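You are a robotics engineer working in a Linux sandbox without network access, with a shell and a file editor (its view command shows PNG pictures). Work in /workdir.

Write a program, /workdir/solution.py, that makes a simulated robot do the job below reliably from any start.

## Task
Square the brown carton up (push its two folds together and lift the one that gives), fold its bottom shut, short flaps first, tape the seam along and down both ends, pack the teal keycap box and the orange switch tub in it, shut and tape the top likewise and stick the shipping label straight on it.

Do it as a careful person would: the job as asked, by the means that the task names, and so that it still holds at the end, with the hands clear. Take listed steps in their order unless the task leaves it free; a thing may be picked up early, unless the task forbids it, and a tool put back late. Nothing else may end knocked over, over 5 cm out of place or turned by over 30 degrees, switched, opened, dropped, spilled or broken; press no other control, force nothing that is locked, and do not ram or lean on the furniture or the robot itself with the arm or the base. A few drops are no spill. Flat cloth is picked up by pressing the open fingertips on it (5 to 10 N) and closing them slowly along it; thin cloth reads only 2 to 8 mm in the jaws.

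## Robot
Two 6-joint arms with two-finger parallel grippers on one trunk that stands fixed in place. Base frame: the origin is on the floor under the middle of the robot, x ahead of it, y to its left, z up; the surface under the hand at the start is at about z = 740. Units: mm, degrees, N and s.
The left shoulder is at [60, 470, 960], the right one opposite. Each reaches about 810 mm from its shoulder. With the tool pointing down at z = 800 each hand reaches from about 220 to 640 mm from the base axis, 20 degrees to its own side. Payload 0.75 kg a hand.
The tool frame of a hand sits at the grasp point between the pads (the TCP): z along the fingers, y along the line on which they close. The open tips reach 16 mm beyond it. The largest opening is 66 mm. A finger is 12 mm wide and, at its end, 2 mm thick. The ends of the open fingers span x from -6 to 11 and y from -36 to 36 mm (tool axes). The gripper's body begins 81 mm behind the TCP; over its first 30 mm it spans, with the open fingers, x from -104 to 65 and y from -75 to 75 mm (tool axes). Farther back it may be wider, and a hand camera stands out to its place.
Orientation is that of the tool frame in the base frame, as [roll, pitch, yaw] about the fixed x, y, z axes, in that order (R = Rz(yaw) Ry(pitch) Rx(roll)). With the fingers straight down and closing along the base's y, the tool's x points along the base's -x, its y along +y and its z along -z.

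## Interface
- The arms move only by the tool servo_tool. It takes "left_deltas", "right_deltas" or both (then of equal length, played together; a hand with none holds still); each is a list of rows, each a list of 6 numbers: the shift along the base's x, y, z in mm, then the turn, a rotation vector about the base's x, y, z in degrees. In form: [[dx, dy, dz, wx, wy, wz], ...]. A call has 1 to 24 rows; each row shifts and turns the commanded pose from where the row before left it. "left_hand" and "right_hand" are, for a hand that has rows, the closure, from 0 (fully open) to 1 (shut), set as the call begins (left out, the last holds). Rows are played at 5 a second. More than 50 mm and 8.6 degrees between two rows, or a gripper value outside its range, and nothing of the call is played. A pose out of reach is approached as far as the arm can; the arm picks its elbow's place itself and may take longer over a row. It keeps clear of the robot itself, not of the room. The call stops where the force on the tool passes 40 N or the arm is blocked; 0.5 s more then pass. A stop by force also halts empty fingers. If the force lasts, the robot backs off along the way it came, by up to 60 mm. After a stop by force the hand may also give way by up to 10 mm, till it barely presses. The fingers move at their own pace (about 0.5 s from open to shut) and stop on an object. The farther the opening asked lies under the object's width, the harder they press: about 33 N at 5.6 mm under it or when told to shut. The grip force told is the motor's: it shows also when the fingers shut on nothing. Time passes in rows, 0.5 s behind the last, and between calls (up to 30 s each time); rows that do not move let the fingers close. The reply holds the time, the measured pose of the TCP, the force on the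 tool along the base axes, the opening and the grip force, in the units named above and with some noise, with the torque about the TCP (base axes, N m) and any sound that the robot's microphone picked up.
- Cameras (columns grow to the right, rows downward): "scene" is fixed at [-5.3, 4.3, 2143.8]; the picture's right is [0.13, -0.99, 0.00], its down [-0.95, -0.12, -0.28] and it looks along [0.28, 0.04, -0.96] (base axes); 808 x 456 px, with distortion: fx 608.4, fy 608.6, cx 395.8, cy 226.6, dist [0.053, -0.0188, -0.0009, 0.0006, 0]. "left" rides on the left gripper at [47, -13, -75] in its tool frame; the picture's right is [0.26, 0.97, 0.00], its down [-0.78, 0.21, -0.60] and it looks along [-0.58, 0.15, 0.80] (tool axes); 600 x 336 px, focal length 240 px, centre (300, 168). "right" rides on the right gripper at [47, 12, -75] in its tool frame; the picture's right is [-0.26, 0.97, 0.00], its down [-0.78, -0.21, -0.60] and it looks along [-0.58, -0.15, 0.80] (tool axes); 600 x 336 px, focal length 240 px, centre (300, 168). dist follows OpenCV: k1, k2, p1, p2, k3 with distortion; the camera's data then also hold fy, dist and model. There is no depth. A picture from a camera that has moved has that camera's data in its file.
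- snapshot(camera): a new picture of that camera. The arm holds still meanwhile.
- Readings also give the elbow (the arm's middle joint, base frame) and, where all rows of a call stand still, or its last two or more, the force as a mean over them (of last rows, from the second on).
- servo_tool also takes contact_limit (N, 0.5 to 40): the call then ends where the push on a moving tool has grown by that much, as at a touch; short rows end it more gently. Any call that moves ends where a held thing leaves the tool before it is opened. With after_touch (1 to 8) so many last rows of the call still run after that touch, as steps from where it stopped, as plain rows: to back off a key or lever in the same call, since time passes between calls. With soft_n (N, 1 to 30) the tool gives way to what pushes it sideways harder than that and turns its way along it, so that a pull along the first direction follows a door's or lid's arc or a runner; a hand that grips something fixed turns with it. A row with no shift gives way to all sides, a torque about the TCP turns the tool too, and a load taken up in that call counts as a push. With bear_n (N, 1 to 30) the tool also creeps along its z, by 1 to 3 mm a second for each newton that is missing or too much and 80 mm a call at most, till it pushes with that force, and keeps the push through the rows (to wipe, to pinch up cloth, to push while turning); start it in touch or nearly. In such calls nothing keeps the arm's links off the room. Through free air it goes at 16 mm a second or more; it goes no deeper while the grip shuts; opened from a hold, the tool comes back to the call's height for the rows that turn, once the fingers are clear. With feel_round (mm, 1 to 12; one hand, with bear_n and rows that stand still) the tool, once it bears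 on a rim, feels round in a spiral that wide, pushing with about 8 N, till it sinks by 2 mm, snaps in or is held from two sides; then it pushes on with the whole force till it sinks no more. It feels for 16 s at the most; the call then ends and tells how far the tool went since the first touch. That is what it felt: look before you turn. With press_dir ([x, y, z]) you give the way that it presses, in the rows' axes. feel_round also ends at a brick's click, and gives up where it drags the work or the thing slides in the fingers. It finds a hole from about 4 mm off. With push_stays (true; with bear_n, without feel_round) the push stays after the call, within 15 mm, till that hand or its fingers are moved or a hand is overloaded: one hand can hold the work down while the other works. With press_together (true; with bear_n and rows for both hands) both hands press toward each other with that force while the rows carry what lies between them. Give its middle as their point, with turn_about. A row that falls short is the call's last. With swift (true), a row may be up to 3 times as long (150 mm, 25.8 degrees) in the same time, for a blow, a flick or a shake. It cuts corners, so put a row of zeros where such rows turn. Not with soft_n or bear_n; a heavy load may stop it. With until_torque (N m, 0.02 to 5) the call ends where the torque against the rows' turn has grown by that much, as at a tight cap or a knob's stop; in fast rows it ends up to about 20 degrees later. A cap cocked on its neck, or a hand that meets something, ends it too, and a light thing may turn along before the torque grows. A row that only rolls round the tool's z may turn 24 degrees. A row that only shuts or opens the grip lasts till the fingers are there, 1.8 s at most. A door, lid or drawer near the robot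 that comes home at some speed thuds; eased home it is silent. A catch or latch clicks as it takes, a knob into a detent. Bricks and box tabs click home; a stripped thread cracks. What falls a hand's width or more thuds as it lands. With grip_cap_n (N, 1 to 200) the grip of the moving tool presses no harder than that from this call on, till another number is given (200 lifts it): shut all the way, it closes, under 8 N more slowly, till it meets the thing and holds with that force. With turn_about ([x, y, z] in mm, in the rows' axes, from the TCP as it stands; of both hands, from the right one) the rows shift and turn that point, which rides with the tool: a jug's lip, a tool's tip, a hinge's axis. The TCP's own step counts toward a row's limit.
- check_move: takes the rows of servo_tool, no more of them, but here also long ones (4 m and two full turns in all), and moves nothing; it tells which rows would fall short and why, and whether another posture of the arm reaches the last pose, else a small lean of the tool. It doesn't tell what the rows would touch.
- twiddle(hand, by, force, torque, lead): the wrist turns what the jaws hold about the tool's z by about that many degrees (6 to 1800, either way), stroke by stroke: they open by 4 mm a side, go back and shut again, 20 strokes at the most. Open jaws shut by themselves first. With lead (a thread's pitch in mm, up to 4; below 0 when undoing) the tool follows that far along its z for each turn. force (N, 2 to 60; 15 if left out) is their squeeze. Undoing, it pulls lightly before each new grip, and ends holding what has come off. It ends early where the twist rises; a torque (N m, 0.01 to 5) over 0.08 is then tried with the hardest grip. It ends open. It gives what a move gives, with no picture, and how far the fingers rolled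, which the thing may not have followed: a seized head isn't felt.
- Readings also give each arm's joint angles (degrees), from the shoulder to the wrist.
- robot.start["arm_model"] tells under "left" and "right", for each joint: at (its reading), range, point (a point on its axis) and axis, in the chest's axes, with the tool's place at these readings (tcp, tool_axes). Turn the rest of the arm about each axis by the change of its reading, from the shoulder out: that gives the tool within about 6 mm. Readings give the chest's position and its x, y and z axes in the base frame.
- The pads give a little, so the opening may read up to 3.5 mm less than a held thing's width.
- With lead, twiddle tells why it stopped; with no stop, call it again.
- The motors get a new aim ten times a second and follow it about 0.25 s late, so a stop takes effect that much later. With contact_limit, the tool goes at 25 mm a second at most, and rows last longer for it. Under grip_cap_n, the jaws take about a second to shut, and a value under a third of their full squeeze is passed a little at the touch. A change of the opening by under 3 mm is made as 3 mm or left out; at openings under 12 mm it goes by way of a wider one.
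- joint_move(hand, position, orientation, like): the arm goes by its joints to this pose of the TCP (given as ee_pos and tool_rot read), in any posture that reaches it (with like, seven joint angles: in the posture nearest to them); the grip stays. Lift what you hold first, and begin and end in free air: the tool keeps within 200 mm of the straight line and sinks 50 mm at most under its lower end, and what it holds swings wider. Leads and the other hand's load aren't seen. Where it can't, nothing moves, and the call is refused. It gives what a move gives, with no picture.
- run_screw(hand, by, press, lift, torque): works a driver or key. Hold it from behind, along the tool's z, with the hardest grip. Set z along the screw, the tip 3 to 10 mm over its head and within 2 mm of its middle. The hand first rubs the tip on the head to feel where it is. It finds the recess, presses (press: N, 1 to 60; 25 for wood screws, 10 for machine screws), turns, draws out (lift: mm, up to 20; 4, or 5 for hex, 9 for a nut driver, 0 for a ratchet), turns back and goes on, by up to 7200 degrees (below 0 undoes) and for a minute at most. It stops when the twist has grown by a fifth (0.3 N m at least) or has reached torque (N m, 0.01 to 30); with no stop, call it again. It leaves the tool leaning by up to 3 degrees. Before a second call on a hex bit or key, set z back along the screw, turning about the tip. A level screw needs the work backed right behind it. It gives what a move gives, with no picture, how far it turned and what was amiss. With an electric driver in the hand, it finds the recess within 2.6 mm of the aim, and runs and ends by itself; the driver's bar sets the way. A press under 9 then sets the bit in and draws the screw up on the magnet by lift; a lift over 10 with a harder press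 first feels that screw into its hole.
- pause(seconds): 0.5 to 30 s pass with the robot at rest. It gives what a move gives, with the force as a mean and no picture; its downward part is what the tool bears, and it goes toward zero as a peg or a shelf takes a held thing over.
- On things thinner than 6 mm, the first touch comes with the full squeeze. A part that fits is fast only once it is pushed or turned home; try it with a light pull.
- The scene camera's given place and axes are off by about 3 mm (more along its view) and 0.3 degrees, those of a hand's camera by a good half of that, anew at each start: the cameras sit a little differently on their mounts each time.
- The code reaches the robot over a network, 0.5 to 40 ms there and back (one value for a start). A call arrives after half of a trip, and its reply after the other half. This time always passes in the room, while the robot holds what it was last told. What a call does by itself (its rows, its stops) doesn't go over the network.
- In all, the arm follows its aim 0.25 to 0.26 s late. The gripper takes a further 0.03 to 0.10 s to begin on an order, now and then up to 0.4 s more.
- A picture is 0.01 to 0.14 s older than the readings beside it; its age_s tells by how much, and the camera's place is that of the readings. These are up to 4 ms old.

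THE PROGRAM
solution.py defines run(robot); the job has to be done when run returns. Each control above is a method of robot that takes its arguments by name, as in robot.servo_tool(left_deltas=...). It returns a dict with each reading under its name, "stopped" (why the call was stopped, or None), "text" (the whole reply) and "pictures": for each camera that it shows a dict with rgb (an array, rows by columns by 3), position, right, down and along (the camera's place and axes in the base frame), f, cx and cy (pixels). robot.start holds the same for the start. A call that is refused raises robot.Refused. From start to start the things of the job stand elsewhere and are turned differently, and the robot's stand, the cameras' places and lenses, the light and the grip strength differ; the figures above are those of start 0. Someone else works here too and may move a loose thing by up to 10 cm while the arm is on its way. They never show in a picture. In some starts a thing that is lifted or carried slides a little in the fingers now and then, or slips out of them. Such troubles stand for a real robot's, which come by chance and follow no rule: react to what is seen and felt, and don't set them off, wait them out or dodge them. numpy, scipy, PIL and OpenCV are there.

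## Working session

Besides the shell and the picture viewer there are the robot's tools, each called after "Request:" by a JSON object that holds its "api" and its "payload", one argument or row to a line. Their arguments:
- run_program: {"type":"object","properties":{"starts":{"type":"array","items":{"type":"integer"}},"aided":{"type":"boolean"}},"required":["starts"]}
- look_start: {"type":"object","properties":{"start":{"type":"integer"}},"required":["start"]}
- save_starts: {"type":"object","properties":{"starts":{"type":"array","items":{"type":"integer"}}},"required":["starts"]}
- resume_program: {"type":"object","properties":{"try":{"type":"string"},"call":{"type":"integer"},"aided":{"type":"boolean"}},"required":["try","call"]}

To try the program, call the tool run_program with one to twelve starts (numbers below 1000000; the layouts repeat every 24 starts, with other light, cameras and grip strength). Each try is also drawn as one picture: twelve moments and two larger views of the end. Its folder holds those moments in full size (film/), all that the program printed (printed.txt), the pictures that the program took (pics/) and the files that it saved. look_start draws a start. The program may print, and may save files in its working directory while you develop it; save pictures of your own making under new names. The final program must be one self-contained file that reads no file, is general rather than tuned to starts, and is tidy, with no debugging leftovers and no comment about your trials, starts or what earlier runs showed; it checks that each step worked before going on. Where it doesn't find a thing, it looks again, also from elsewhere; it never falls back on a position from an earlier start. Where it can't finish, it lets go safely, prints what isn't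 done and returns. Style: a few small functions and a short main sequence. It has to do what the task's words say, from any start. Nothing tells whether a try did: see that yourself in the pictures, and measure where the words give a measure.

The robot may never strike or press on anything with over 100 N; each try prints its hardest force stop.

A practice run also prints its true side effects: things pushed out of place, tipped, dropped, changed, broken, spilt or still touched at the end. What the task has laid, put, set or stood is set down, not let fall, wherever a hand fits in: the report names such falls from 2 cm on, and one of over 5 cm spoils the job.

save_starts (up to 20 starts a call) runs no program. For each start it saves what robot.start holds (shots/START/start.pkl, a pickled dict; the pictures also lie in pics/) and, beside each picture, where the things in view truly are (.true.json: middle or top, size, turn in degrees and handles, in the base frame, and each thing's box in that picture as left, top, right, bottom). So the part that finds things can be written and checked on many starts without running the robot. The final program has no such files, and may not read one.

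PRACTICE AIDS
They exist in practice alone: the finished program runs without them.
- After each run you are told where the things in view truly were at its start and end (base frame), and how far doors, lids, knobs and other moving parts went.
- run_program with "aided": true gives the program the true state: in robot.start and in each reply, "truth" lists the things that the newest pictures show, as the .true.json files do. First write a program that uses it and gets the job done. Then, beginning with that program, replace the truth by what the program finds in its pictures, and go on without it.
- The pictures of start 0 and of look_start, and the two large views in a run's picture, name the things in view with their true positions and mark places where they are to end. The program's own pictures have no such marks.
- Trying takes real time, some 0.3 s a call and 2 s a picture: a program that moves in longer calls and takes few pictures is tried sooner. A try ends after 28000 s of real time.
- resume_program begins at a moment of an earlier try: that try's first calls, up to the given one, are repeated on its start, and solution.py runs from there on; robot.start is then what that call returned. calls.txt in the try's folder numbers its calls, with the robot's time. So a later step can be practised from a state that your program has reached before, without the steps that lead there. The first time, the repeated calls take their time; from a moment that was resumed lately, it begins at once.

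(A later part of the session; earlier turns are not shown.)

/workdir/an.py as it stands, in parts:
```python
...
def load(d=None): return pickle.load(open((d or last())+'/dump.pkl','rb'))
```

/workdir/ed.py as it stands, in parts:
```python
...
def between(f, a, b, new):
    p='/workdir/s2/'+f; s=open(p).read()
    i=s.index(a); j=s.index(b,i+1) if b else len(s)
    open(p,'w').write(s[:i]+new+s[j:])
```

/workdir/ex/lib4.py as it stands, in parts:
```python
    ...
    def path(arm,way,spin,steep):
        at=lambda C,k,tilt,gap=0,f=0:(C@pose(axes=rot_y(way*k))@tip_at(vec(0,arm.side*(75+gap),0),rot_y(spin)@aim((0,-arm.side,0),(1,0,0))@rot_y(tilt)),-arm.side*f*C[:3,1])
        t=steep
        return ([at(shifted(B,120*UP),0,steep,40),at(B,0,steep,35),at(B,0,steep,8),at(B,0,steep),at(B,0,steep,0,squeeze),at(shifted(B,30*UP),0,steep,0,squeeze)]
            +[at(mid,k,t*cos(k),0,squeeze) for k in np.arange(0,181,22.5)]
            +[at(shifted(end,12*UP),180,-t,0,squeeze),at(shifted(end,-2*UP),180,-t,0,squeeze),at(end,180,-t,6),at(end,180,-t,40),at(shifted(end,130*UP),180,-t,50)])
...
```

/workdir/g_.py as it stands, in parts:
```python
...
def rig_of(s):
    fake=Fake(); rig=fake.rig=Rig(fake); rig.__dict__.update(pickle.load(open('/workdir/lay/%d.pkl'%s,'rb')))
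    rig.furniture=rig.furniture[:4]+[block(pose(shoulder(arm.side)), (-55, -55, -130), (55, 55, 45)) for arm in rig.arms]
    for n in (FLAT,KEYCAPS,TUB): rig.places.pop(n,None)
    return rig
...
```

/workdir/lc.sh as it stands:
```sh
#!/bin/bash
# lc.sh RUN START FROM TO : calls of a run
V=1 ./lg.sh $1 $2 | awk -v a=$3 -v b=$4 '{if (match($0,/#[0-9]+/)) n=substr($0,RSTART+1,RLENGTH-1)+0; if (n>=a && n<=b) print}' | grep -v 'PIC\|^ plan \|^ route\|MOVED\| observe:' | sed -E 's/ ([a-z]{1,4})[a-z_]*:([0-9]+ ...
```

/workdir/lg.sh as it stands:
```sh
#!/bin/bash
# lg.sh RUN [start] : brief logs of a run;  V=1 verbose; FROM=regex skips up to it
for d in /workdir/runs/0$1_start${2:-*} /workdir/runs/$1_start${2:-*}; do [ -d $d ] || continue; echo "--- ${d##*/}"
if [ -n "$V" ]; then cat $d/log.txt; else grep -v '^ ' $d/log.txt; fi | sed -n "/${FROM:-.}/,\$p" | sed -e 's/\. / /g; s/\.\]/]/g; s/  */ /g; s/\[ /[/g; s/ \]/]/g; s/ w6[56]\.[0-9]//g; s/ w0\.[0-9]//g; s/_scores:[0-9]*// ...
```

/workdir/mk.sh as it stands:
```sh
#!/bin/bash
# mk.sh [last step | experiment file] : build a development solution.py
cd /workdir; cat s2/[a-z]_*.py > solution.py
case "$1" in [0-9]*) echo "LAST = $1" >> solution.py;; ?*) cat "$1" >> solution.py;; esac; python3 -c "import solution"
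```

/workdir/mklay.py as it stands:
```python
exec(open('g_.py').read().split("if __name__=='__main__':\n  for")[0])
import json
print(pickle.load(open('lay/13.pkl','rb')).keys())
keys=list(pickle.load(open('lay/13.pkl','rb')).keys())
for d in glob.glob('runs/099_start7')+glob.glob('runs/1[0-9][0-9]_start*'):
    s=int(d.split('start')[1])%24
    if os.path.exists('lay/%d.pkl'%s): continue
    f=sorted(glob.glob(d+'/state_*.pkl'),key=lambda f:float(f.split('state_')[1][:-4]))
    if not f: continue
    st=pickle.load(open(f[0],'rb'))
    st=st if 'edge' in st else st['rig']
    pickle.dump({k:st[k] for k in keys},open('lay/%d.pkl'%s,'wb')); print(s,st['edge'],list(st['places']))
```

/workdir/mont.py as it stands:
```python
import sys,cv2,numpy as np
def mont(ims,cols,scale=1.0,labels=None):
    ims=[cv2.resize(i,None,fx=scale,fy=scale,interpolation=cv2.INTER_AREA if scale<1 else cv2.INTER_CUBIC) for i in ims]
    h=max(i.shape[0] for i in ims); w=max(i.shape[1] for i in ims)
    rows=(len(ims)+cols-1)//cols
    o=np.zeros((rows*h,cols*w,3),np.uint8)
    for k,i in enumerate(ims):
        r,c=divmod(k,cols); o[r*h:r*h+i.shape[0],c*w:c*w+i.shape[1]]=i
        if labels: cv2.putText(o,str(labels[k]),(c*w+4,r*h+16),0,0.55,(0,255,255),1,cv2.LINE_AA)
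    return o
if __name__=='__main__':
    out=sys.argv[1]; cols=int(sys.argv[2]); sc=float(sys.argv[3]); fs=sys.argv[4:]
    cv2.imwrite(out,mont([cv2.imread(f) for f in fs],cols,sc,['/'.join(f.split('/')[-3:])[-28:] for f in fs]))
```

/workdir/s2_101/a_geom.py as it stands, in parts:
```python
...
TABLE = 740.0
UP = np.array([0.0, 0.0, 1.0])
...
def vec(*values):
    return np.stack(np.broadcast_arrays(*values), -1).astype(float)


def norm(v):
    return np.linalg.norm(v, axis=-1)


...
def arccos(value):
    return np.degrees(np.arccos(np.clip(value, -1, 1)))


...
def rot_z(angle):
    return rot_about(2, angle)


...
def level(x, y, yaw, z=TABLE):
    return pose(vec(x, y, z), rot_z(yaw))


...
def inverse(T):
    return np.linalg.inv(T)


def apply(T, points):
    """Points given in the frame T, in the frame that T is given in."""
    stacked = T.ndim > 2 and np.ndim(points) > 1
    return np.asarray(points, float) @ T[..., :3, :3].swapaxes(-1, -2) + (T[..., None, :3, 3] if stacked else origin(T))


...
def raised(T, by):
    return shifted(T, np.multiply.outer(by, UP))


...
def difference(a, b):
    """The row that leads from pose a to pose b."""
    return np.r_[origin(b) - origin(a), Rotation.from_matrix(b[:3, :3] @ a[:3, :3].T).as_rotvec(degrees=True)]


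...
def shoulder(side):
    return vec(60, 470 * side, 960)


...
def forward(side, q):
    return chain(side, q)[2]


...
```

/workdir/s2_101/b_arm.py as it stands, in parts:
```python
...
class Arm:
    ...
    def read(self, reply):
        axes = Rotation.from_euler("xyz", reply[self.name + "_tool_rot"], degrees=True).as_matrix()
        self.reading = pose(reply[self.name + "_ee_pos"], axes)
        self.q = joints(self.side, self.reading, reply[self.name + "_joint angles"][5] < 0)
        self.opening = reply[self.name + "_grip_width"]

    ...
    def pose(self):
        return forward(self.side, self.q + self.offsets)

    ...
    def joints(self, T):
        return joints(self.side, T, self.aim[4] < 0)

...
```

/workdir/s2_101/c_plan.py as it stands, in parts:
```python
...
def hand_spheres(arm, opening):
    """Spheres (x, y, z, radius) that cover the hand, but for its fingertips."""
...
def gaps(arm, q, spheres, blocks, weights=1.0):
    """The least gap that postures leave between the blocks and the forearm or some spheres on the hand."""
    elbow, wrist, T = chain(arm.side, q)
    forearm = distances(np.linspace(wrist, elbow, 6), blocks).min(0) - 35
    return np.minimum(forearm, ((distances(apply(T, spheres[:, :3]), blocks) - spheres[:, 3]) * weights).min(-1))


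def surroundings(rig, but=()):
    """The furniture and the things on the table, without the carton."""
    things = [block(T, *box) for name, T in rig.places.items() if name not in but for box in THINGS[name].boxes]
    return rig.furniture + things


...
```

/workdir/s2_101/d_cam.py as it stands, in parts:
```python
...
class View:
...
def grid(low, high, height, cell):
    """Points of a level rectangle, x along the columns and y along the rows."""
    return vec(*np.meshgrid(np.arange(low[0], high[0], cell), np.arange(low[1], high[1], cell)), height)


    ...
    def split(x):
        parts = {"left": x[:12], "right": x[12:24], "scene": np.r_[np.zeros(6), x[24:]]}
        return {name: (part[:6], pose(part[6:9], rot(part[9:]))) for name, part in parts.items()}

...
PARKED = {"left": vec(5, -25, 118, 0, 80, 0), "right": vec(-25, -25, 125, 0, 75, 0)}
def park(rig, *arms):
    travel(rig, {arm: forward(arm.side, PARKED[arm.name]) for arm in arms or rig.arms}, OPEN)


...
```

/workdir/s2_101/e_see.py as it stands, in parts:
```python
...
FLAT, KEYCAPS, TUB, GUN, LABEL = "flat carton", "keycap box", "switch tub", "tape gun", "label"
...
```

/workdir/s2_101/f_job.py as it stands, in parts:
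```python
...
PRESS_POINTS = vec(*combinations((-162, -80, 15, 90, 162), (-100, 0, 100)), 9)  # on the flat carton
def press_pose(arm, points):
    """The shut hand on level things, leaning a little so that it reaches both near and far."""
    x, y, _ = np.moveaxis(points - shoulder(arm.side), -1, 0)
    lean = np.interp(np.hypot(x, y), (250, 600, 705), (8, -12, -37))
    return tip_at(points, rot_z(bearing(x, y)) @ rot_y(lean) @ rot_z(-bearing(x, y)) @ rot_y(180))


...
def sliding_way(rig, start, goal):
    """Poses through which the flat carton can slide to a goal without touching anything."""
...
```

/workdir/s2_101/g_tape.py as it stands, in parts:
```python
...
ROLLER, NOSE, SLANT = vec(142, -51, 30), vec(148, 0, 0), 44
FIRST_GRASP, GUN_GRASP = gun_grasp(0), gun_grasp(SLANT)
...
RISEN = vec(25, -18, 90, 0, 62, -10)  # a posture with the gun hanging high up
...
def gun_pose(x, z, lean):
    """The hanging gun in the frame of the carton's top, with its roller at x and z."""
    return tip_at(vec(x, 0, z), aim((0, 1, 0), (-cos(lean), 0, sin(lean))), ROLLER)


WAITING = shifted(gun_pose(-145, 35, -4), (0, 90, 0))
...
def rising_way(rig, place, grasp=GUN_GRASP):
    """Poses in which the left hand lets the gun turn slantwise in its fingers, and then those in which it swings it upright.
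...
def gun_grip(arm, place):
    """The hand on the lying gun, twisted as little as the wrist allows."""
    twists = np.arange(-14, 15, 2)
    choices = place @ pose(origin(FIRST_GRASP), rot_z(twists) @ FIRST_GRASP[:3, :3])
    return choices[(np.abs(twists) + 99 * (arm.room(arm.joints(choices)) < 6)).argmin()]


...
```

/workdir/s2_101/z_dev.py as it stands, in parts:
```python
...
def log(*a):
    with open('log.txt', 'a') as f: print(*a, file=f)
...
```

```bash
cd /workdir; W=200 ./lc.sh 101 22 124 137;  W=200 ./lc.sh 101 22 156 163; echo; W=220 ./lc.sh 101 10 134 140; W=220 ./lc.sh 101 10 164 170; grep -h "TROUBLE" runs/101_start10/log.txt | head -3; grep -h "meet the robot" runs/101_start10/calls.txt runs/101_start10/printed.txt | head -3 | cut -c1-600
```

```text
 #124 drag1359 l[558 231 765] e[-3 -5 1] F[-7 6 6] r[322 108 763] e[-8 3 -1] F[7 11 2] bw=178
 #125 drag1361 l[559 232 833] e[-2 -4 -2] F[0 -1 -3] r[326 108 832] e[-4 3 -1] F[0 0 -5] bw=178
 #126 park677 r[342 -546 1009] e[65 25 4] F[6 0 1] bw=178
 #127 park677 r[278 -570 1002] e[1 1 -3] F[5 -1 2] bw=178
 #128 plac1384 l[342 233 1029] e[0 2 -2] F[4 -4 1] bw=178
 #129 plac1384 bw=178
find flat carton m0.84 q0.29 [439 171] -21 err [-0 0.4] 0.2
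site squaring [366 85] -100 [15, 18, 19, 18, 11, 11] score 9 here -1025
slide clearance 21.0 10 14 [441 175 -21] [381 115 -65]
 #132 drag1356 l[330 321 831] e[1 -1 -3] F[0 0 2] bw=178
 #133 drag1356 r[547 14 832] e[-2 2 0] F[-10 -10 0] bw=178
 #134 drag1357 l[327 322 777] e[-1 0 -2] F[0 -1 3] r[548 15 787] e[-2 3 11] F[-18 -16 16] bw=178
 #135 drag1358 l[323 324 764] e[-5 2 -1] F[1 0 -5] r[549 17 788] e[-1 5 26] F[-3 -3 4] STOP stopped in row 2 (right hand): the force on the tool passed its limit at 40 N (the readings are from after 
TROUBLE square_up a move fell short: stopped in row 2 (right hand): the force on the tool passed its limit at 40 #135 [('slide_flat', 1376), ('drag', 1358)]
 #136 with1068 l[338 317 841] e[8 -3 8] F[0 0 -4] bw=178
 #137 with1068 r[526 -3 865] e[5 7 19] F[9 9 -2] bw=178
find flat carton m0.89 q0.28 [451 155] -24 err [1 -2.5] -0.4
site squaring [366 85] -100 [15, 18, 19, 18, 11, 11] score 9 here -1047
slide clearance 0.0 12 30 [456 160 -24] [411 145 -49] [351 100 -91]
 #158 drag1356 l[349 314 833] e[-1 0 -1] F[0 0 2] C385,190,-25 bw=178
 #159 drag1356 r[546 -7 834] e[-6 1 0] F[-11 -9 0] C385,190,-25 bw=178
 #160 drag1357 l[349 314 778] e[-1 0 -1] F[0 0 2] r[545 -2 783] e[-7 7 6] F[-12 -10 9] C385,190,-25 bw=178
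 #161 drag1358 l[347 315 762] e[-3 1 -2] F[-1 0 2] r[549 0 783] e[-3 9 20] F[-16 -13 23] C385,190,-25 bw=178
 #162 drag1359 l[350 327 761] e[-83 40 -4] F[-2 3 4] r[556 11 789] e[284 70 24] F[11 11 0] STOP stopped in row 3 (right hand): the force on the tool passed its limit at 40 N (the readings are from af
TROUBLE square_up a move fell short: stopped in row 3 (right hand): the force on the tool passed its limit at 40 #162 [('slide_flat', 1376), ('drag', 1359)]
 #163 with1068 l[356 319 833] e[2 -6 2] F[0 0 -4] C385,192,-25 bw=178

 #134 drag1356 l[482 377 835] e[2 2 0] F[-5 1 1] bw=178
 #135 drag1356 r[455 14 893] e[120 -133 60] F[-7 -9 0] bw=178
 #136 drag1356 r[329 150 831] e[-6 3 -2] F[-5 -11 2] bw=178
 #137 drag1357 l[481 378 778] e[0 3 -1] F[0 0 3] r[328 149 773] e[-6 2 -3] F[-1 -2 2] bw=178
 #138 drag1358 l[480 379 765] e[0 4 0] F[-1 1 8] r[328 148 761] e[-7 2 -1] F[-6 -11 9] bw=178
 #139 drag1359 l[489 345 765] e[-12 45 0] F[-9 8 11] r[286 160 762] e[13 1 -1] F[7 11 1] bw=178
TROUBLE square_up a move fell short: row 6 (row 6: the arm would meet the robot's body #139 [('slide_flat', 1376), ('drag', 1359)]
 #140 with1068 l[491 323 839] e[5 -22 4] F[0 0 -3] bw=178
 #164 drag1356 r[485 37 863] e[42 -58 31] F[-7 -9 0] bw=178
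 #165 drag1356 r[439 98 835] e[-4 3 3] F[-7 -10 1] bw=178
 #166 drag1357 l[348 346 780] e[-1 1 1] F[0 0 2] r[437 96 774] e[-5 1 -3] F[-6 -10 3] bw=178
 #167 drag1358 l[346 347 765] e[-3 2 0] F[1 0 5] r[438 97 764] e[-4 2 1] F[-8 -14 8] bw=178
 #168 drag1359 l[445 395 765] e[-14 99 0] F[-4 3 3] r[331 149 763] e[53 49 -1] F[3 2 3] bw=178
 #169 drag1359 l[453 363 764] e[-6 67 0] F[-5 3 3] r[279 161 763] e[1 61 -1] F[4 9 2] bw=178
TROUBLE square_up a move fell short: row 6 (row 6: the arm would meet the robot's body #169 [('slide_flat', 1376), ('drag', 1359)]
 #170 with1068 l[457 356 839] e[5 -8 5] F[0 0 -4] bw=178
TROUBLE square_up a move fell short: row 6 (row 6: the arm would meet the robot's body #139 [('slide_flat', 1376), ('drag', 1359)]
TROUBLE square_up a move fell short: row 6 (row 6: the arm would meet the robot's body #169 [('slide_flat', 1376), ('drag', 1359)]
TROUBLE put_gun_back a move fell short: row 3 (row 3: the arm would meet the robot's body #391 [('fetch_gun', 1930), ('take_hold', 1154)]
a move fell short: row 6 (row 6: the arm would meet the robot's body: trying again
a move fell short: row 6 (row 6: the arm would meet the robot's body: trying again
a move fell short: row 3 (row 3: the arm would meet the robot's body: trying again
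```

```bash
cd /workdir; cat > ex/body.py <<'E'
def experiment(rig):
    import re
    park(rig)
    for arm in rig.arms:
        for mode in ('press', 'down', 'down90', 'down180', 'high'):
            out = []
            for y in range(-200, 301, 50):
                y = y if arm is rig.right else -y
                def P(x):
                    p = vec(x, y, 749)
                    if mode == 'press': return press_pose(arm, p)
                    if mode == 'high': return press_pose(arm, p + 100 * UP)
                    T = press_pose(arm, p); return T @ pose(axes=rot_z({'down': -90, 'down90': 90, 'down180': 170 * arm.side}[mode]))
                xs = list(range(370, 160, -10))
                poses = [arm.command, raised(P(370), 200)] + [P(x) for x in xs]
                rows = [difference(a, b).round(2).tolist() for a, b in zip(poses, poses[1:])]
                try: t = rig.robot.check_move(**{arm.name + '_deltas': rows})['text']
                except Exception as e: t = 'ERR ' + str(e)
                if y == 100 and mode == 'press': log(t[:700])
                m = re.search(r'rows? (\d+)', t)
                out.append('%d:%s%s' % (y, xs[max(0, int(m.group(1)) - 2)] if m else '-', 'B' if "robot's body" in t[:300] else ''))
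            log(arm.name, mode, ' '.join(out))
E
./mk.sh ex/body.py; python3 - <<'E'
import pickle,numpy as np
for s in (22,10):
    import glob
    f=sorted(glob.glob('/workdir/runs/101_start%d/state_*.pkl'%s),key=lambda f:float(f[:-4].split('_')[-1]))[1]
    d=pickle.load(open(f,'rb')); print(s,d['name'],{k:(v[:3,3].round(),round(np.degrees(np.arctan2(v[1,0],v[0,0])))) for k,v in d['rig']['places'].items()})
E
```

```text
22 clear_table {'flat carton': (array([481., 225., 740.]), -3), 'tape gun': (array([485., 503., 740.]), -1), 'label': (array([ 550., -111.,  740.]), 34), 'keycap box': (array([ 366., -340.,  740.]), 180), 'switch tub': (array([ 526., -340.,  740.]), -45)}
10 clear_table {'flat carton': (array([543., 328., 740.]), 7), 'tape gun': (array([478., 555., 740.]), 2), 'label': (array([582.,  71., 740.]), 19), 'keycap box': (array([ 382., -340.,  740.]), 180), 'switch tub': (array([ 542., -340.,  740.]), -45)}
```

Request:
{"api": "run_program", "payload": {
  "starts": [0],
  "aided": true
}}

```text
start 0: the program ran to its end; ended at 8 s after 112 calls; force stops 0; side effects: none; picture: runs/102_start0/film.png
truly, at the start (base frame, mm): teal keycap box middle [318.0, -242.0, 756.0], turned 125.0 degrees; brown carton inside top [330.0, 211.0, 818.0], turned -69.0 degrees; orange switch tub middle [425.0, -81.0, 771.0], turned -147.0 degrees; shipping label middle [541.0, -128.0, 815.0], turned -92.0 degrees; brown carton left wall middle [357.0, 254.0, 748.0], turned to 2.0 degrees (shut 90.0, open 0.0); brown carton back bottom flap middle [342.0, 56.0, 751.0], turned to 0.0 degrees (shut 90.0, open 0.0); brown carton left bottom flap middle [282.0, 225.0, 748.0], turned to 0.0 degrees (shut 90.0, open 0.0); brown carton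 left top flap middle [431.0, 282.0, 748.0], turned to 0.0 degrees (shut 90.0, open 0.0); brown carton front bottom flap middle [289.0, 196.0, 742.0], turned to 0.0 degrees (shut 90.0, open 0.0); brown carton front top flap middle [446.0, 255.0, 742.0], turned to 0.0 degrees (shut 90.0, open 0.0); brown carton back wall middle [420.0, 85.0, 751.0], turned to 178.0 degrees (shut 90.0, open 0.0); brown carton back top flap middle [499.0, 115.0, 751.0], turned to 0.0 degrees (shut 90.0, open 0.0); label feeder middle [574.0, -129.0, 777.0], turned -92.0 degrees; blue tape gun middle [443.0, 502.0, 769.0], turned 17.0 degrees; carton leaflet middle [741.0, 226.0, 873.0], turned -94.0 degrees
truly, at the end (base frame, mm): teal keycap box middle [318.0, -242.0, 756.0], turned 125.0 degrees; brown carton inside top [330.0, 211.0, 818.0], turned -69.0 degrees; orange switch tub middle [425.0, -81.0, 771.0], turned -147.0 degrees; shipping label middle [541.0, -128.0, 815.0], turned -92.0 degrees; sticker roll middle [316.0, -500.0, 752.0], turned 90.0 degrees; blue tape gun middle [443.0, 502.0, 769.0], turned 17.0 degrees; brown carton left wall middle [357.0, 254.0, 748.0], turned to 2.0 degrees (shut 90.0, open 0.0); brown carton left top flap middle [431.0, 282.0, 748.0], turned to 0.0 degrees (shut 90.0, open 0.0); brown carton left bottom flap middle [282.0, 225.0, 748.0], turned to 0.0 degrees (shut 90.0, open 0.0); brown carton front top flap middle [446.0, 255.0, 742.0], turned to 0.0 degrees (shut 90.0, open 0.0); teal t-shirt middle [500.0, -755.0, 742.0], its own corners (two of the hem, then the upper outer ends) [[231.0, -586.0, 742.0], [250.0, -950.0, 743.0], [641.0, -1022.0, 743.0], [612.0, -474.0, 743.0]], the middle of its top edge [724.0, -743.0, 742.0],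 100% lying open; brown carton front bottom flap middle [289.0, 196.0, 742.0], turned to 0.0 degrees (shut 90.0, open 0.0)
truly, parts that move: brown carton left wall turns from 90 (shut) to 0 (open) degrees: 2 at the start, 2 to 2 on the way, 2 at the end; brown carton back bottom flap turns from 90 (shut) to 0 (open) degrees: 0 at the start, 0 to 0 on the way, 0 at the end; brown carton left bottom flap turns from 90 (shut) to 0 (open) degrees: 0 at the start, 0 to 0 on the way, 0 at the end; brown carton left top flap turns from 90 (shut) to 0 (open) degrees: 0 at the start, 0 to 0 on the way, 0 at the end; brown carton front bottom flap turns from 90 (shut) to 0 (open) degrees: 0 at the start, 0 to 0 on the way, 0 at the end; brown carton front top flap turns from 90 (shut) to 0 (open) degrees: 0 at the start, 0 to 0 on the way, 0 at the end; brown carton back wall turns from 90 (shut) to 0 (open) degrees: 178 at the start, 178 to 178 on the way, 178 at the end; brown carton back top flap turns from 90 (shut) to 0 (open) degrees: 0 at the start, 0 to 0 on the way, 0 at the end
```

```bash
cd /workdir; cut -c1-800 runs/102_start0/log.txt | grep -v "^ #"
```

```text
left hand would fall short: row 17, 18, 19, 20, 21, 22 (row 17: the arm would meet the robot's body; short by 12.0 mm and 0.0 degrees; no clear posture reaches the last pose from here)
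left press 200:220B 150:220B 100:220B 50:230B 0:230B -50:230B -100:230B -150:240B -200:370 -250:370 -300:370
left down 200:220B 150:230B 100:240B 50:250B 0:250B -50:250B -100:250B -150:260B -200:370 -250:370 -300:370
left down90 200:230B 150:230B 100:240B 50:240B 0:250B -50:250B -100:250B -150:260B -200:370 -250:370 -300:370
left down180 200:200B 150:200B 100:200B 50:210B 0:210B -50:210B -100:210B -150:290B -200:370 -250:370 -300:370
left high 200:- 150:- 100:- 50:- 0:- -50:370 -100:370 -150:370 -200:370 -250:370 -300:370
right hand would fall short: row 16, 17, 18, 19, 20, 21, 22 (row 16: the arm would meet the robot's body; short by 11.0 mm and 0.0 degrees; no clear posture reaches the last pose from here)
right press -200:220B -150:220B -100:230B -50:230B 0:230B 50:230B 100:230B 150:240B 200:370 250:370 300:370
right down -200:230B -150:240B -100:240B -50:250B 0:250B 50:250B 100:250B 150:260B 200:370 250:370 300:370
right down90 -200:220B -150:230B -100:240B -50:250B 0:250B 50:250B 100:250B 150:260B 200:370 250:370 300:370
right down180 -200:370 -150:370 -100:370 -50:370 0:370 50:370 100:370 150:370 200:370 250:370 300:370
right high -200:- -150:- -100:- -50:- 0:- 50:370 100:370 150:370 200:370 250:370 300:370
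```

```bash
cd /workdir; python3 mklay.py; ls lay; cat > /tmp/e.py <<'E'
import sys; sys.path.insert(0,'/workdir')
from ed import *
between('f_job.py', 'def press_pairs(rig', 'def sliding_way(rig', '''def pressable(rig, arm, points, spare):
    """Which points on the flat carton a hand can press on, clear of the things and of the robot itself."""
    cells = grid((0, -400), (900, 800), TABLE + 9, 10)
    gap = gaps(arm, joints(arm.side, press_pose(arm, cells)), hand_spheres(arm, 0), surroundings(rig, [FLAT])[1:])
    column, row = np.int32(np.rint((points - cells[0, 0]) / 10)).T[:2]
    return ((gap[row.clip(0, 119), column.clip(0, 89)].T > 2 + spare) & (points[..., 0] > max(rig.edge + 8, 280) + spare)
            & (np.abs(norm((points - shoulder(arm.side))[..., :2]) - 475) < 230 - spare))


def press_pairs(rig, frames, spare=0):
    """For poses of the flat carton: with which pairs of points under the left and right hands it can be turned."""
    points = np.float32(apply(frames, PRESS_POINTS))
    left, right = (pressable(rig, arm, points, spare) for arm in rig.arms)
    return (left[..., :, None] & right[..., None, :] & (points[..., :, None, 1] - points[..., None, :, 1] > 120 + spare)
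            & (norm(PRESS_POINTS[:, None] - PRESS_POINTS) > 230))


''')
E
python3 /tmp/e.py; cat ed.py; grep -n "def sliding_way" -A1 s2/f_job.py | head; ./mk.sh; cat dr.sh; time LAST=3 python3 dry.py 2 8 10 18 19 22 13 21 2>&1 | cut -c1-260
```

```text
dict_keys(['edge', 'furniture', 'clutter', 'places'])
18 246.0 ['flat carton', 'keycap box', 'switch tub', 'tape gun', 'label']
19 294.0 ['flat carton', 'keycap box', 'switch tub', 'tape gun', 'label']
22 246.0 ['flat carton', 'keycap box', 'switch tub', 'tape gun', 'label']
0.pkl
1.pkl
10.pkl
11.pkl
12.pkl
13.pkl
14.pkl
15.pkl
16.pkl
17.pkl
18.pkl
19.pkl
2.pkl
21.pkl
22.pkl
3.pkl
4.pkl
5.pkl
6.pkl
7.pkl
8.pkl
9.pkl
# ed(file, old, new): replace exactly once in s2/
def ed(f, old, new):
    p='/workdir/s2/'+f; s=open(p).read()
    assert s.count(old)==1, (s.count(old), old[:80])
    open(p,'w').write(s.replace(old,new))
def between(f, a, b, new):
    p='/workdir/s2/'+f; s=open(p).read()
    i=s.index(a); j=s.index(b,i+1) if b else len(s)
    open(p,'w').write(s[:i]+new+s[j:])
303:def sliding_way(rig, start, goal):
304-    """Poses through which the flat carton can slide to a goal without touching anything."""
#!/bin/bash
# dr.sh : dry runs of all stored layouts, short
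cd /workdir; (python3 dry.py 0 1 2 3 4 5 > /tmp/d1.txt 2>&1 &  python3 dry.py 6 8 13 17 21 > /tmp/d2.txt 2>&1; wait)
cat /tmp/d1.txt /tmp/d2.txt | grep -v "^ *slide clear\|^ *inside\|^ *label\|^ *seam\|site squar" | awk '!/site/ || ($2 $3 $4 $5 != p) {print} /site/{p=$2 $3 $4 $5}' | sed -E 's/_scores:[0-9]+//; s/ margins//; s/ here.*//; s/\. +/ /g; s/\.\]/]/; s/^ +//; s/site //' | cut -c1-200 | tr '\n' ';' | sed 's/;start/\nstart/g'
start 2 edge 294.0
    site squaring_scores:1308 [399.  70.] -100 margins [15, 18, 19, 19, 11, 11] score 9 here -1026
    slide clearance 33.0 14 19 [ 519  265 -173] [ 474  190 -140] [ 399  115 -100]
    site squaring_scores:1308 [399.  70.] -100 margins [15, 18, 19, 19, 11, 11] score 9 here 9
    calls 71 MB 170 cpu 2 
start 8 edge 250.0
    site squaring_scores:1308 [370.  85.] -100 margins [15, 13, 19, 18, 11, 11] score 9 here -1036
    slide clearance 23.0 14 18 [475 175  14] [430 160 -29] [370 100 -73]
    site squaring_scores:1308 [370.  85.] -100 margins [15, 13, 19, 18, 11, 11] score 9 here -1026
    slide clearance 23.0 10 13 [445 175 -20] [385 115 -64]
    site squaring_scores:1308 [370.  85.] -100 margins [15, 13, 19, 18, 11, 11] score 9 here -1004
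    slide clearance 45.0 3 2 [370  85 -82]
    site squaring_scores:1308 [370.  85.] -100 margins [15, 13, 19, 18, 11, 11] score 9 here 9
    calls 86 MB 202 cpu 5 
start 10 edge 262.0
    site squaring_scores:1308 [367.  85.] -100 margins [15, 17, 19, 18, 11, 11] score 9 here -1053
    slide clearance -4.0 35 156 [547 325   7] [472 280   7] [397 265   7] [382 235 -19] [382 280 -64] [367 220 -82] [ 367  145 -100]
    site squaring_scores:1308 [367.  85.] -100 margins [15, 17, 19, 18, 11, 11] score 9 here -1034
    slide clearance -4.0 25 128 [397 265   7] [382 235 -19] [382 280 -64] [367 220 -82] [ 367  145 -100]
    site squaring_scores:1308 [367.  85.] -100 margins [15, 17, 19, 18, 11, 11] score 9 here -1052
    slide clearance -4.0 21 85 [382 235 -10] [397 265 -55] [367 235 -82] [ 367  160 -100] [ 367   85 -100]
    site squaring_scores:1308 [367.  85.] -100 margins [15, 17, 19, 18, 11, 11] score 9 here -1055
    slide clearance -4.0 20 71 [382 235 -19] [382 280 -64] [367 220 -82] [ 367  145 -100]
    site squaring_scores:1308 [367.  85.] -100 margins [15, 17, 19, 18, 11, 11] score 9 here -1010
    slide clearance 38.0 9 9 [367 205 -82] [ 367  130 -100]
    site squaring_scores:1308 [367.  85.] -100 margins [15, 17, 19, 18, 11, 11] score 9 here 9
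    calls 109 MB 202 cpu 10 
start 18 edge 246.0
    site squaring_scores:1308 [366.  85.] -100 margins [15, 17, 19, 18, 11, 11] score 9 here -1024
    slide clearance 24.0 14 18 [ 456  280 -168] [ 411  205 -125] [ 366  130 -100]
    site squaring_scores:1308 [366.  85.] -100 margins [15, 17, 19, 18, 11, 11] score 9 here 9
    calls 83 MB 202 cpu 3 
start 19 edge 294.0
    site squaring_scores:1308 [399.  70.] -100 margins [15, 18, 19, 19, 11, 11] score 9 here -1028
    slide clearance 23.0 15 20 [ 474  280 -182] [ 459  205 -165] [ 414  130 -124]
    site squaring_scores:1308 [399.  70.] -100 margins [15, 18, 19, 19, 11, 11] score 9 here 9
    calls 71 MB 202 cpu 2 
start 22 edge 246.0
    site squaring_scores:1308 [366.  85.] -100 margins [15, 17, 19, 18, 11, 11] score 9 here -1031
    slide clearance 20.0 13 19 [486 220  -3] [426 160 -38] [351 115 -82]
    site squaring_scores:1308 [366.  85.] -100 margins [15, 17, 19, 18, 11, 11] score 9 here -1026
    slide clearance 20.0 10 14 [441 175 -21] [381 115 -64]
    site squaring_scores:1308 [366.  85.] -100 margins [15, 17, 19, 18, 11, 11] score 9 here -1008
    slide clearance 22.0 4 5 [366 115 -73]
    site squaring_scores:1308 [366.  85.] -100 margins [15, 17, 19, 18, 11, 11] score 9 here 9
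    calls 86 MB 202 cpu 7 
start 13 edge 194.0
    site squaring_scores:1308 [344. 160.] -100 margins [15, 18, 7, 18, 11, 10] score 0 here -1020
    slide clearance 9.0 4 8 [ 374  175 -117]
    site squaring_scores:1308 [344. 160.] -100 margins [15, 18, 7, 18, 11, 10] score 0 here 0
    calls 79 MB 202 cpu 3 set_down/l/flat carton:-11 carry/r/flat carton:2 push_folds/l/tape gun:-1
start 21 edge 198.0
    plan carry:1205 l 3
    site squaring_scores:1308 [348.  40.] -100 margins [2, 18, 19, 18, 11, 11] score 0 here -18
    slide clearance -1.0 6 21 [ 333  100 -103] [ 348   40 -100]
    site squaring_scores:1308 [348.  40.] -100 margins [2, 18, 19, 18, 11, 11] score 0 here 0
    calls 79 MB 202 cpu 3 set_down/l/flat carton:-11 carry/r/flat carton:2 wedge_open/l/tape gun:-1
real	0m36.080s
user	0m34.860s
sys	0m1.341s
```

```bash
cd /workdir; cat > t_low.py <<'E'
exec(open('g_.py').read().split("if __name__=='__main__':\n  for")[0])
np.set_printoptions(linewidth=200,suppress=True)
def prof(qa,qb):
    G=forward(1,np.linspace(qa,qb,7))@inverse(GUN_GRASP)
    return 'tilt',np.int32(90-arccos(-G[:,2,0])),'nose z',np.int32(apply(G,NOSE)[:,2]-TABLE),'xy',np.int32(apply(G,(20,0,29))[[0,3,6],:2]).tolist()
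for s in (0,12):
    rig=rig_of(s); arm=rig.left; arm.aim=PARKED['left']
    place=gun_grip(arm,rig.places[GUN])@inverse(FIRST_GRASP)
    a,b=rising_way(rig,place)
    for up in (60,):
      qa=joints(1,raised(b[-3],up)); print(s,qa.round())
      for top in (98,170):
        t=level(380,35,44,TABLE+top)
        for T in (WAITING,gun_pose(155,30,10)):
            qb=joints(1,t@T@GUN_GRASP); print('  ',top,*prof(qa,qb))
    print('  risen',*prof(joints(1,b[-2]),RISEN)); print('  risen',*prof(RISEN,joints(1,t@WAITING@GUN_GRASP)))
E
python3 t_low.py
```

```text
0 [ -1.  -6. 115.  21.  63. -73.]
   98 tilt [64 58 56 58 64 74 85] nose z [ 58  64  72  79  87 100 123] xy [[373, 435], [363, 225], [171, -42]]
   98 tilt [64 68 72 76 80 83 79] nose z [ 58  65  73  83  96 111 130] xy [[373, 435], [451, 298], [471, 121]]
   170 tilt [64 59 57 59 65 74 86] nose z [ 58  75  94 113 133 159 195] xy [[373, 435], [367, 215], [171, -42]]
   170 tilt [64 67 71 76 80 83 79] nose z [ 58  76  96 118 142 171 202] xy [[373, 435], [456, 300], [471, 121]]
  risen tilt [65 65 67 70 74 78 82] nose z [198 206 215 228 243 261 284] xy [[333, 435], [375, 380], [404, 300]]
  risen tilt [82 83 83 83 83 84 86] nose z [284 269 254 239 224 209 195] xy [[404, 300], [342, 117], [171, -42]]
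12 [ 16.  -7. 116. -21.  63.  72.]
   98 tilt [65 69 73 77 81 85 85] nose z [ 58  66  75  85  97 109 123] xy [[393, 399], [372, 167], [171, -42]]
   98 tilt [65 61 60 62 67 73 79] nose z [ 58  66  76  86  98 113 130] xy [[393, 399], [429, 254], [471, 121]]
   170 tilt [65 68 72 77 81 85 86] nose z [ 58  77  98 120 144 169 195] xy [[393, 399], [374, 160], [171, -42]]
   170 tilt [65 62 61 63 67 73 79] nose z [ 58  77  98 121 145 172 202] xy [[393, 399], [441, 257], [471, 121]]
  risen tilt [65 65 68 72 77 83 82] nose z [198 207 217 229 243 261 284] xy [[353, 399], [374, 346], [404, 300]]
  risen tilt [82 83 83 83 83 84 86] nose z [284 269 254 239 224 209 195] xy [[404, 300], [342, 117], [171, -42]]
```

```bash
cd /workdir; grep -l "held thing left" runs/*/log.txt | sed 's/runs.//; s/.log.txt//' | tr '\n' ' '; echo; for f in $(grep -l "held thing left" runs/09*/log.txt runs/1*/log.txt); do echo "-- $f"; grep -B2 "^ #.*held thing left" $f | grep "^ #" | cut -c1-175; done 2>/dev/null | tail -60
```

```text
069_start5 071_start6 072_start5 081_start6 095_start4 100_start10 100_start14 100_start17 
-- runs/095_start4/log.txt
 #554 views_of_carton:1009 l[ 377  212 1083] e[ 0  3 -1] F[3 0 2] w66.0  STOP stopped in row 7 (right hand): the held thing left the tool; the commanded pose is now the measur
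-- runs/100_start10/log.txt
 #87 set_down:1158 r[ 383 -340  831] e[-1 -1  1] F[-5 -2  0] w48.0    bw=178
 #88 set_down:1158 r[ 385 -338  832] e[1 1 1] F[-5  0  0] w48.0    bw=178
 #89 set_down:1159 r[ 383 -339  794] e[-1  1  1] F[1 0 0] w0.0  STOP stopped in row 3 (right hand): the held thing left the tool; the commanded pose is now the measured one  b
 #495 put_gun_back:1852 l[ 392  376 1167] e[ -49 -163  403] F[ 0 -1 -1] w21.8 slip[  0 -10   3]    C332,87,-133 fbf=90
 #496 put_gun_back:1852 l[ 378  437 1095] e[ -63 -101  332] F[0 0 0] w21.8 slip[ 1 -9  3]    C332,87,-133 fbf=90
 #497 put_gun_back:1852 l[413 439 935] e[-28 -99 172] F[0 0 0] w0.0 slip[-66 144 173]  STOP stopped in row 12 (left hand): the held thing left the tool; the commanded pose is 
-- runs/100_start14/log.txt
 #376 park:675 r[ 276 -570 1003] e[-1  1 -2] F[5 0 1] w65.5 slip[ 1 -5 -1]    C317,89,-136 bbf=90 bw=90 fbf=90 lbf=90 rbf=90 rw=89
 #377 put_gun_back:1851 l[ 414  302 1218] e[-2 -1  1] F[ 2 -1 -1] w23.2 slip[   1 -113   -5]    C317,89,-136 bbf=90 fbf=90 lbf=90
 #378 put_gun_back:1852 l[ 413  304 1219] e[ -18 -227  455] F[-2  0 -2] w0.0  STOP stopped in row 1 (left hand): the held thing left the tool; the commanded pose is now the me
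 #785 put_gun_back:1851 l[ 418  306 1211] e[ 2  2 -6] F[ 5 -3  0] w21.8 slip[  4 -11  -2]    C318,90,43 rtf=90
 #786 put_gun_back:1852 l[ 394  406 1117] e[-221  104  353] F[-5  0 -8] w21.8 slip[  3 -12  -4]    C318,90,43 ftf=90 rtf=90
 #787 put_gun_back:1852 l[423 407 976] e[-192  105  212] F[ 0  0 -1] w0.0 slip[-62 162 213]  STOP stopped in row 11 (left hand): the held thing left the tool; the commanded po
-- runs/100_start17/log.txt
 #923 take_label:2169 r[590  44 830] e[ 4 -3  6] F[ -9 -10  10] w21.0    C337,86,46 btf=90 bw=91 ftf=90 ltf=90 lw=88 rtf=90 rw=88
 #924 take_label:2170 r[581  51 821] e[-5  5 -3] F[ 1 -2  7] w1.4    C337,86,46 btf=90 bw=91 ftf=90 ltf=90 lw=88 rtf=90 rw=88
 #925 take_label:2173 r[566  51 827] e[  5  23 -76] F[-4 -2  0] w0.0  STOP stopped in row 4 (right hand): the held thing left the tool; the commanded pose is now the measured 
```

```bash
cd /workdir; cat sh.py; for s in 13 21; do grep -n "PIC\|GUN fell" runs/101_start$s/log.txt | awk '/GUN fell/{f=1} f' | head -12 | cut -c1-60 | tr '\n' ';'; echo; done; ls t_*.py | tr '\n' ' '
```

```text
# sh.py RUN_START indices [cols scale] : montage of a run's pictures; env M=1 draws the carton known at the next picture; Z zooms the scene
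import os
from off import *
a=sys.argv[1:]; n,s=a[0].split('_'); d='runs/%03d_start%s'%(int(n),s); P=pickle.load(open(d+'/dump.pkl','rb'))['pics']
idx=eval('list(range(len(P)))[%s]'%a[1]) if ':' in a[1] else eval('[%s]'%a[1])
cols=int(a[2]) if len(a)>2 else 3; sc=float(a[3]) if len(a)>3 else .9; o=[]; rig=fake_rig()
for i,v in zip(idx,views_of(d,rig,idx)):
    dashes=None
    if os.environ.get('M'):
        nxt=next((p['carton'] for p in P[i+1:] if p['carton'] and p['call']>P[i]['call']+3),P[-1]['carton']); top,p=nxt
        dashes=Carton(level(*p[:3]),top).model(p[None])[0][0]
    im=draw(v,dashes,mask=False)
    if v.name=='scene':
        c=v.project(vec(400,60,860)); k=v.focal[0]/norm(origin(v.pose)-[400,60,860])*float(os.environ.get('Z',1.5))
        im=cv2.warpAffine(im,np.array([[k,0,c[0]-300*k],[0,k,c[1]-168*k]]),(600,336),flags=cv2.INTER_CUBIC|cv2.WARP_INVERSE_MAP)
    o.append(im)
cv2.imwrite('v/a.png',mont(o,cols,sc,['%d %s #%d'%(i%len(P),P[i]['cam'],P[i]['call']) for i in idx]))
444:GUN fell [([340.0, 144.0, 789.0], 30.0, 90)];451: #366 PIC 63 scene;452: #367 PIC 64 left;458: #371 PIC 65 scene;459: #372 PIC 66 right;465: #376 PIC 67 scene;466: #377 PIC 68 left;472: #381 PIC 69 scene;473: #382 PIC 70 right;481: #386 PIC 71 scene;482: #387 PIC 72 left;501: #402 PIC 73 scene;
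382:GUN fell [([343.0, 146.0, 789.0], 36.0, 90)];389: #320 PIC 55 scene;390: #321 PIC 56 left;396: #325 PIC 57 scene;397: #326 PIC 58 right;403: #330 PIC 59 scene;404: #331 PIC 60 left;410: #335 PIC 61 scene;411: #336 PIC 62 right;419: #340 PIC 63 scene;420: #341 PIC 64 left;425: #344 PIC 65 scene;
t_blk.py t_cal.py t_col.py t_d.py t_f.py t_fetch.py t_fit.py t_g.py t_h.py t_k.py t_l.py t_l1.py t_low.py t_o.py t_pack.py t_pp.py t_q.py t_q2.py t_s.py t_sq.py t_sw.py t_turn.py t_v.py t_x.py 
```

```bash
cd /workdir; python3 sh.py 101_21 55,56,60,64 2 1
```

```text
(no output)
```

View /workdir/v/a.png

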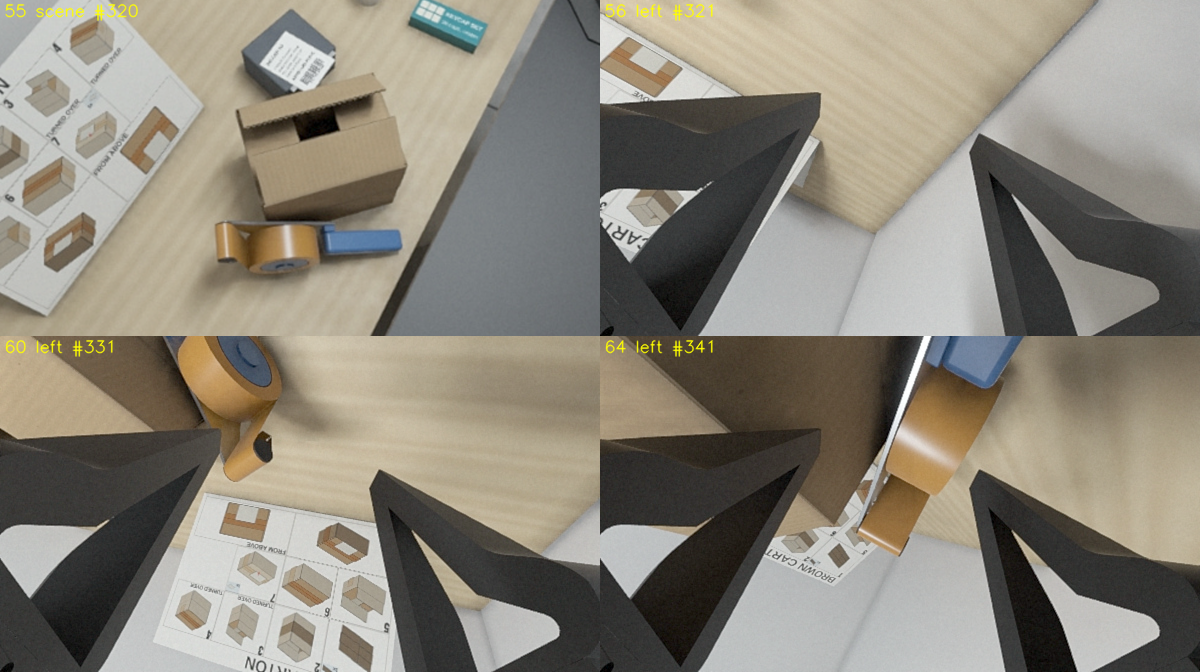

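```bash
cd /workdir; python3 - <<'E'
import pickle,glob,numpy as np
for s in (13,18,21):
    f=sorted(glob.glob('/workdir/runs/101_start%d/state_*.pkl'%s),key=lambda f:float(f[:-4].split('_')[-1]))[-1]
    d=pickle.load(open(f,'rb')); print(s,d['name'],d['call'],d['known']['blue tape gun'])
E
cat off.py | head -40
```

```text
13 fell 362 {'name': 'blue tape gun', 'centre': [340.0, 144.0, 789.0], 'size': [307.0, 125.0, 58.0], 'yaw': 30.0, 'tilt': 90, 'foot_top_z': [676.0, 903.0], 'handles': [[260.0, 97.0, 772.0]]}
18 fell 336 {'name': 'blue tape gun', 'centre': [421.0, 194.0, 827.0], 'size': [307.0, 125.0, 58.0], 'yaw': 83.0, 'tilt': 90, 'foot_top_z': [671.0, 983.0], 'handles': [[415.0, 145.0, 908.0]]}
21 fell 316 {'name': 'blue tape gun', 'centre': [343.0, 146.0, 789.0], 'size': [307.0, 125.0, 58.0], 'yaw': 36.0, 'tilt': 90, 'foot_top_z': [676.0, 903.0], 'handles': [[268.0, 90.0, 772.0]]}
# offline helpers on the new sources
import pickle,glob,sys,time,types
for f in sorted(glob.glob('/workdir/s2/[a-x]_*.py')): exec(compile(open(f).read(),f,'exec'))
from mont import mont
np.set_printoptions(suppress=True, linewidth=200, precision=1)
log=print
def note(*a): pass
keep=plan_note=route_note=find_note=carton_note=note
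def fake_rig():
    r=types.SimpleNamespace(start=pickle.load(open('/workdir/shots/0/start.pkl','rb'))); return Rig(r)
def views_of(path,rig,sel=None):
    out=[]; P=pickle.load(open(path if path.endswith('pkl') else path+'/dump.pkl','rb'))['pics']
    for p in (P if sel is None else [P[i] for i in sel]):
        v=View.__new__(View); v.pose,v.focal,v.centre,v.dist,v.name=p['pose'],p['focal'],p['centre'],p['dist'],p['cam']
        v.rgb=p['rgb'] if p['rgb'].ndim==3 else cv2.imdecode(p['rgb'],1)
        v.arm={'left':rig.left,'right':rig.right}.get(v.name); v.truth=p['truth']; v.cache={}; v.call=p['call']; v.extra=p
        for a in rig.arms: a.q=p['q'][a.name] if 'q' in p else joints(a.side,p['tools'][a.name]); a.opening=p['opening'][a.name]
        if '066' in path and len(out)<19:
            for a,(o,m) in zip(rig.arms,pickle.load(open(path+'/cal.pkl','rb'))[0]): a.q=a.q+o
        v.free=v.free_of_arms(rig); out.append(v)
    return out
def draw(v,dashes=None,col=(0,255,0),im=None,mask=True):
    if im is None:
        im=(255*(v.rgb[...,::-1]/255.)**.75).astype(np.uint8).copy()
        if mask: im[(v.free-cv2.erode(v.free,np.ones((3,3))))>0]=(0,0,255)
    if dashes is not None:
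        for a in v.project(dashes.mean(1)):
            if np.abs(a).max()<2000: cv2.circle(im,tuple(np.rint(a).astype(int)),1,col,-1)
    return im
def true_place(T,name):
    if name==FLAT: t=T['brown carton inside']; return level(*t['top'][:2],t['yaw'])@pose((75,40,0))
    t=T[{KEYCAPS:'teal keycap box',TUB:'orange switch tub',GUN:'blue tape gun',LABEL:'shipping label'}[name]]
    return level(*t['centre'][:2],t['yaw']+90*(name==LABEL))
```

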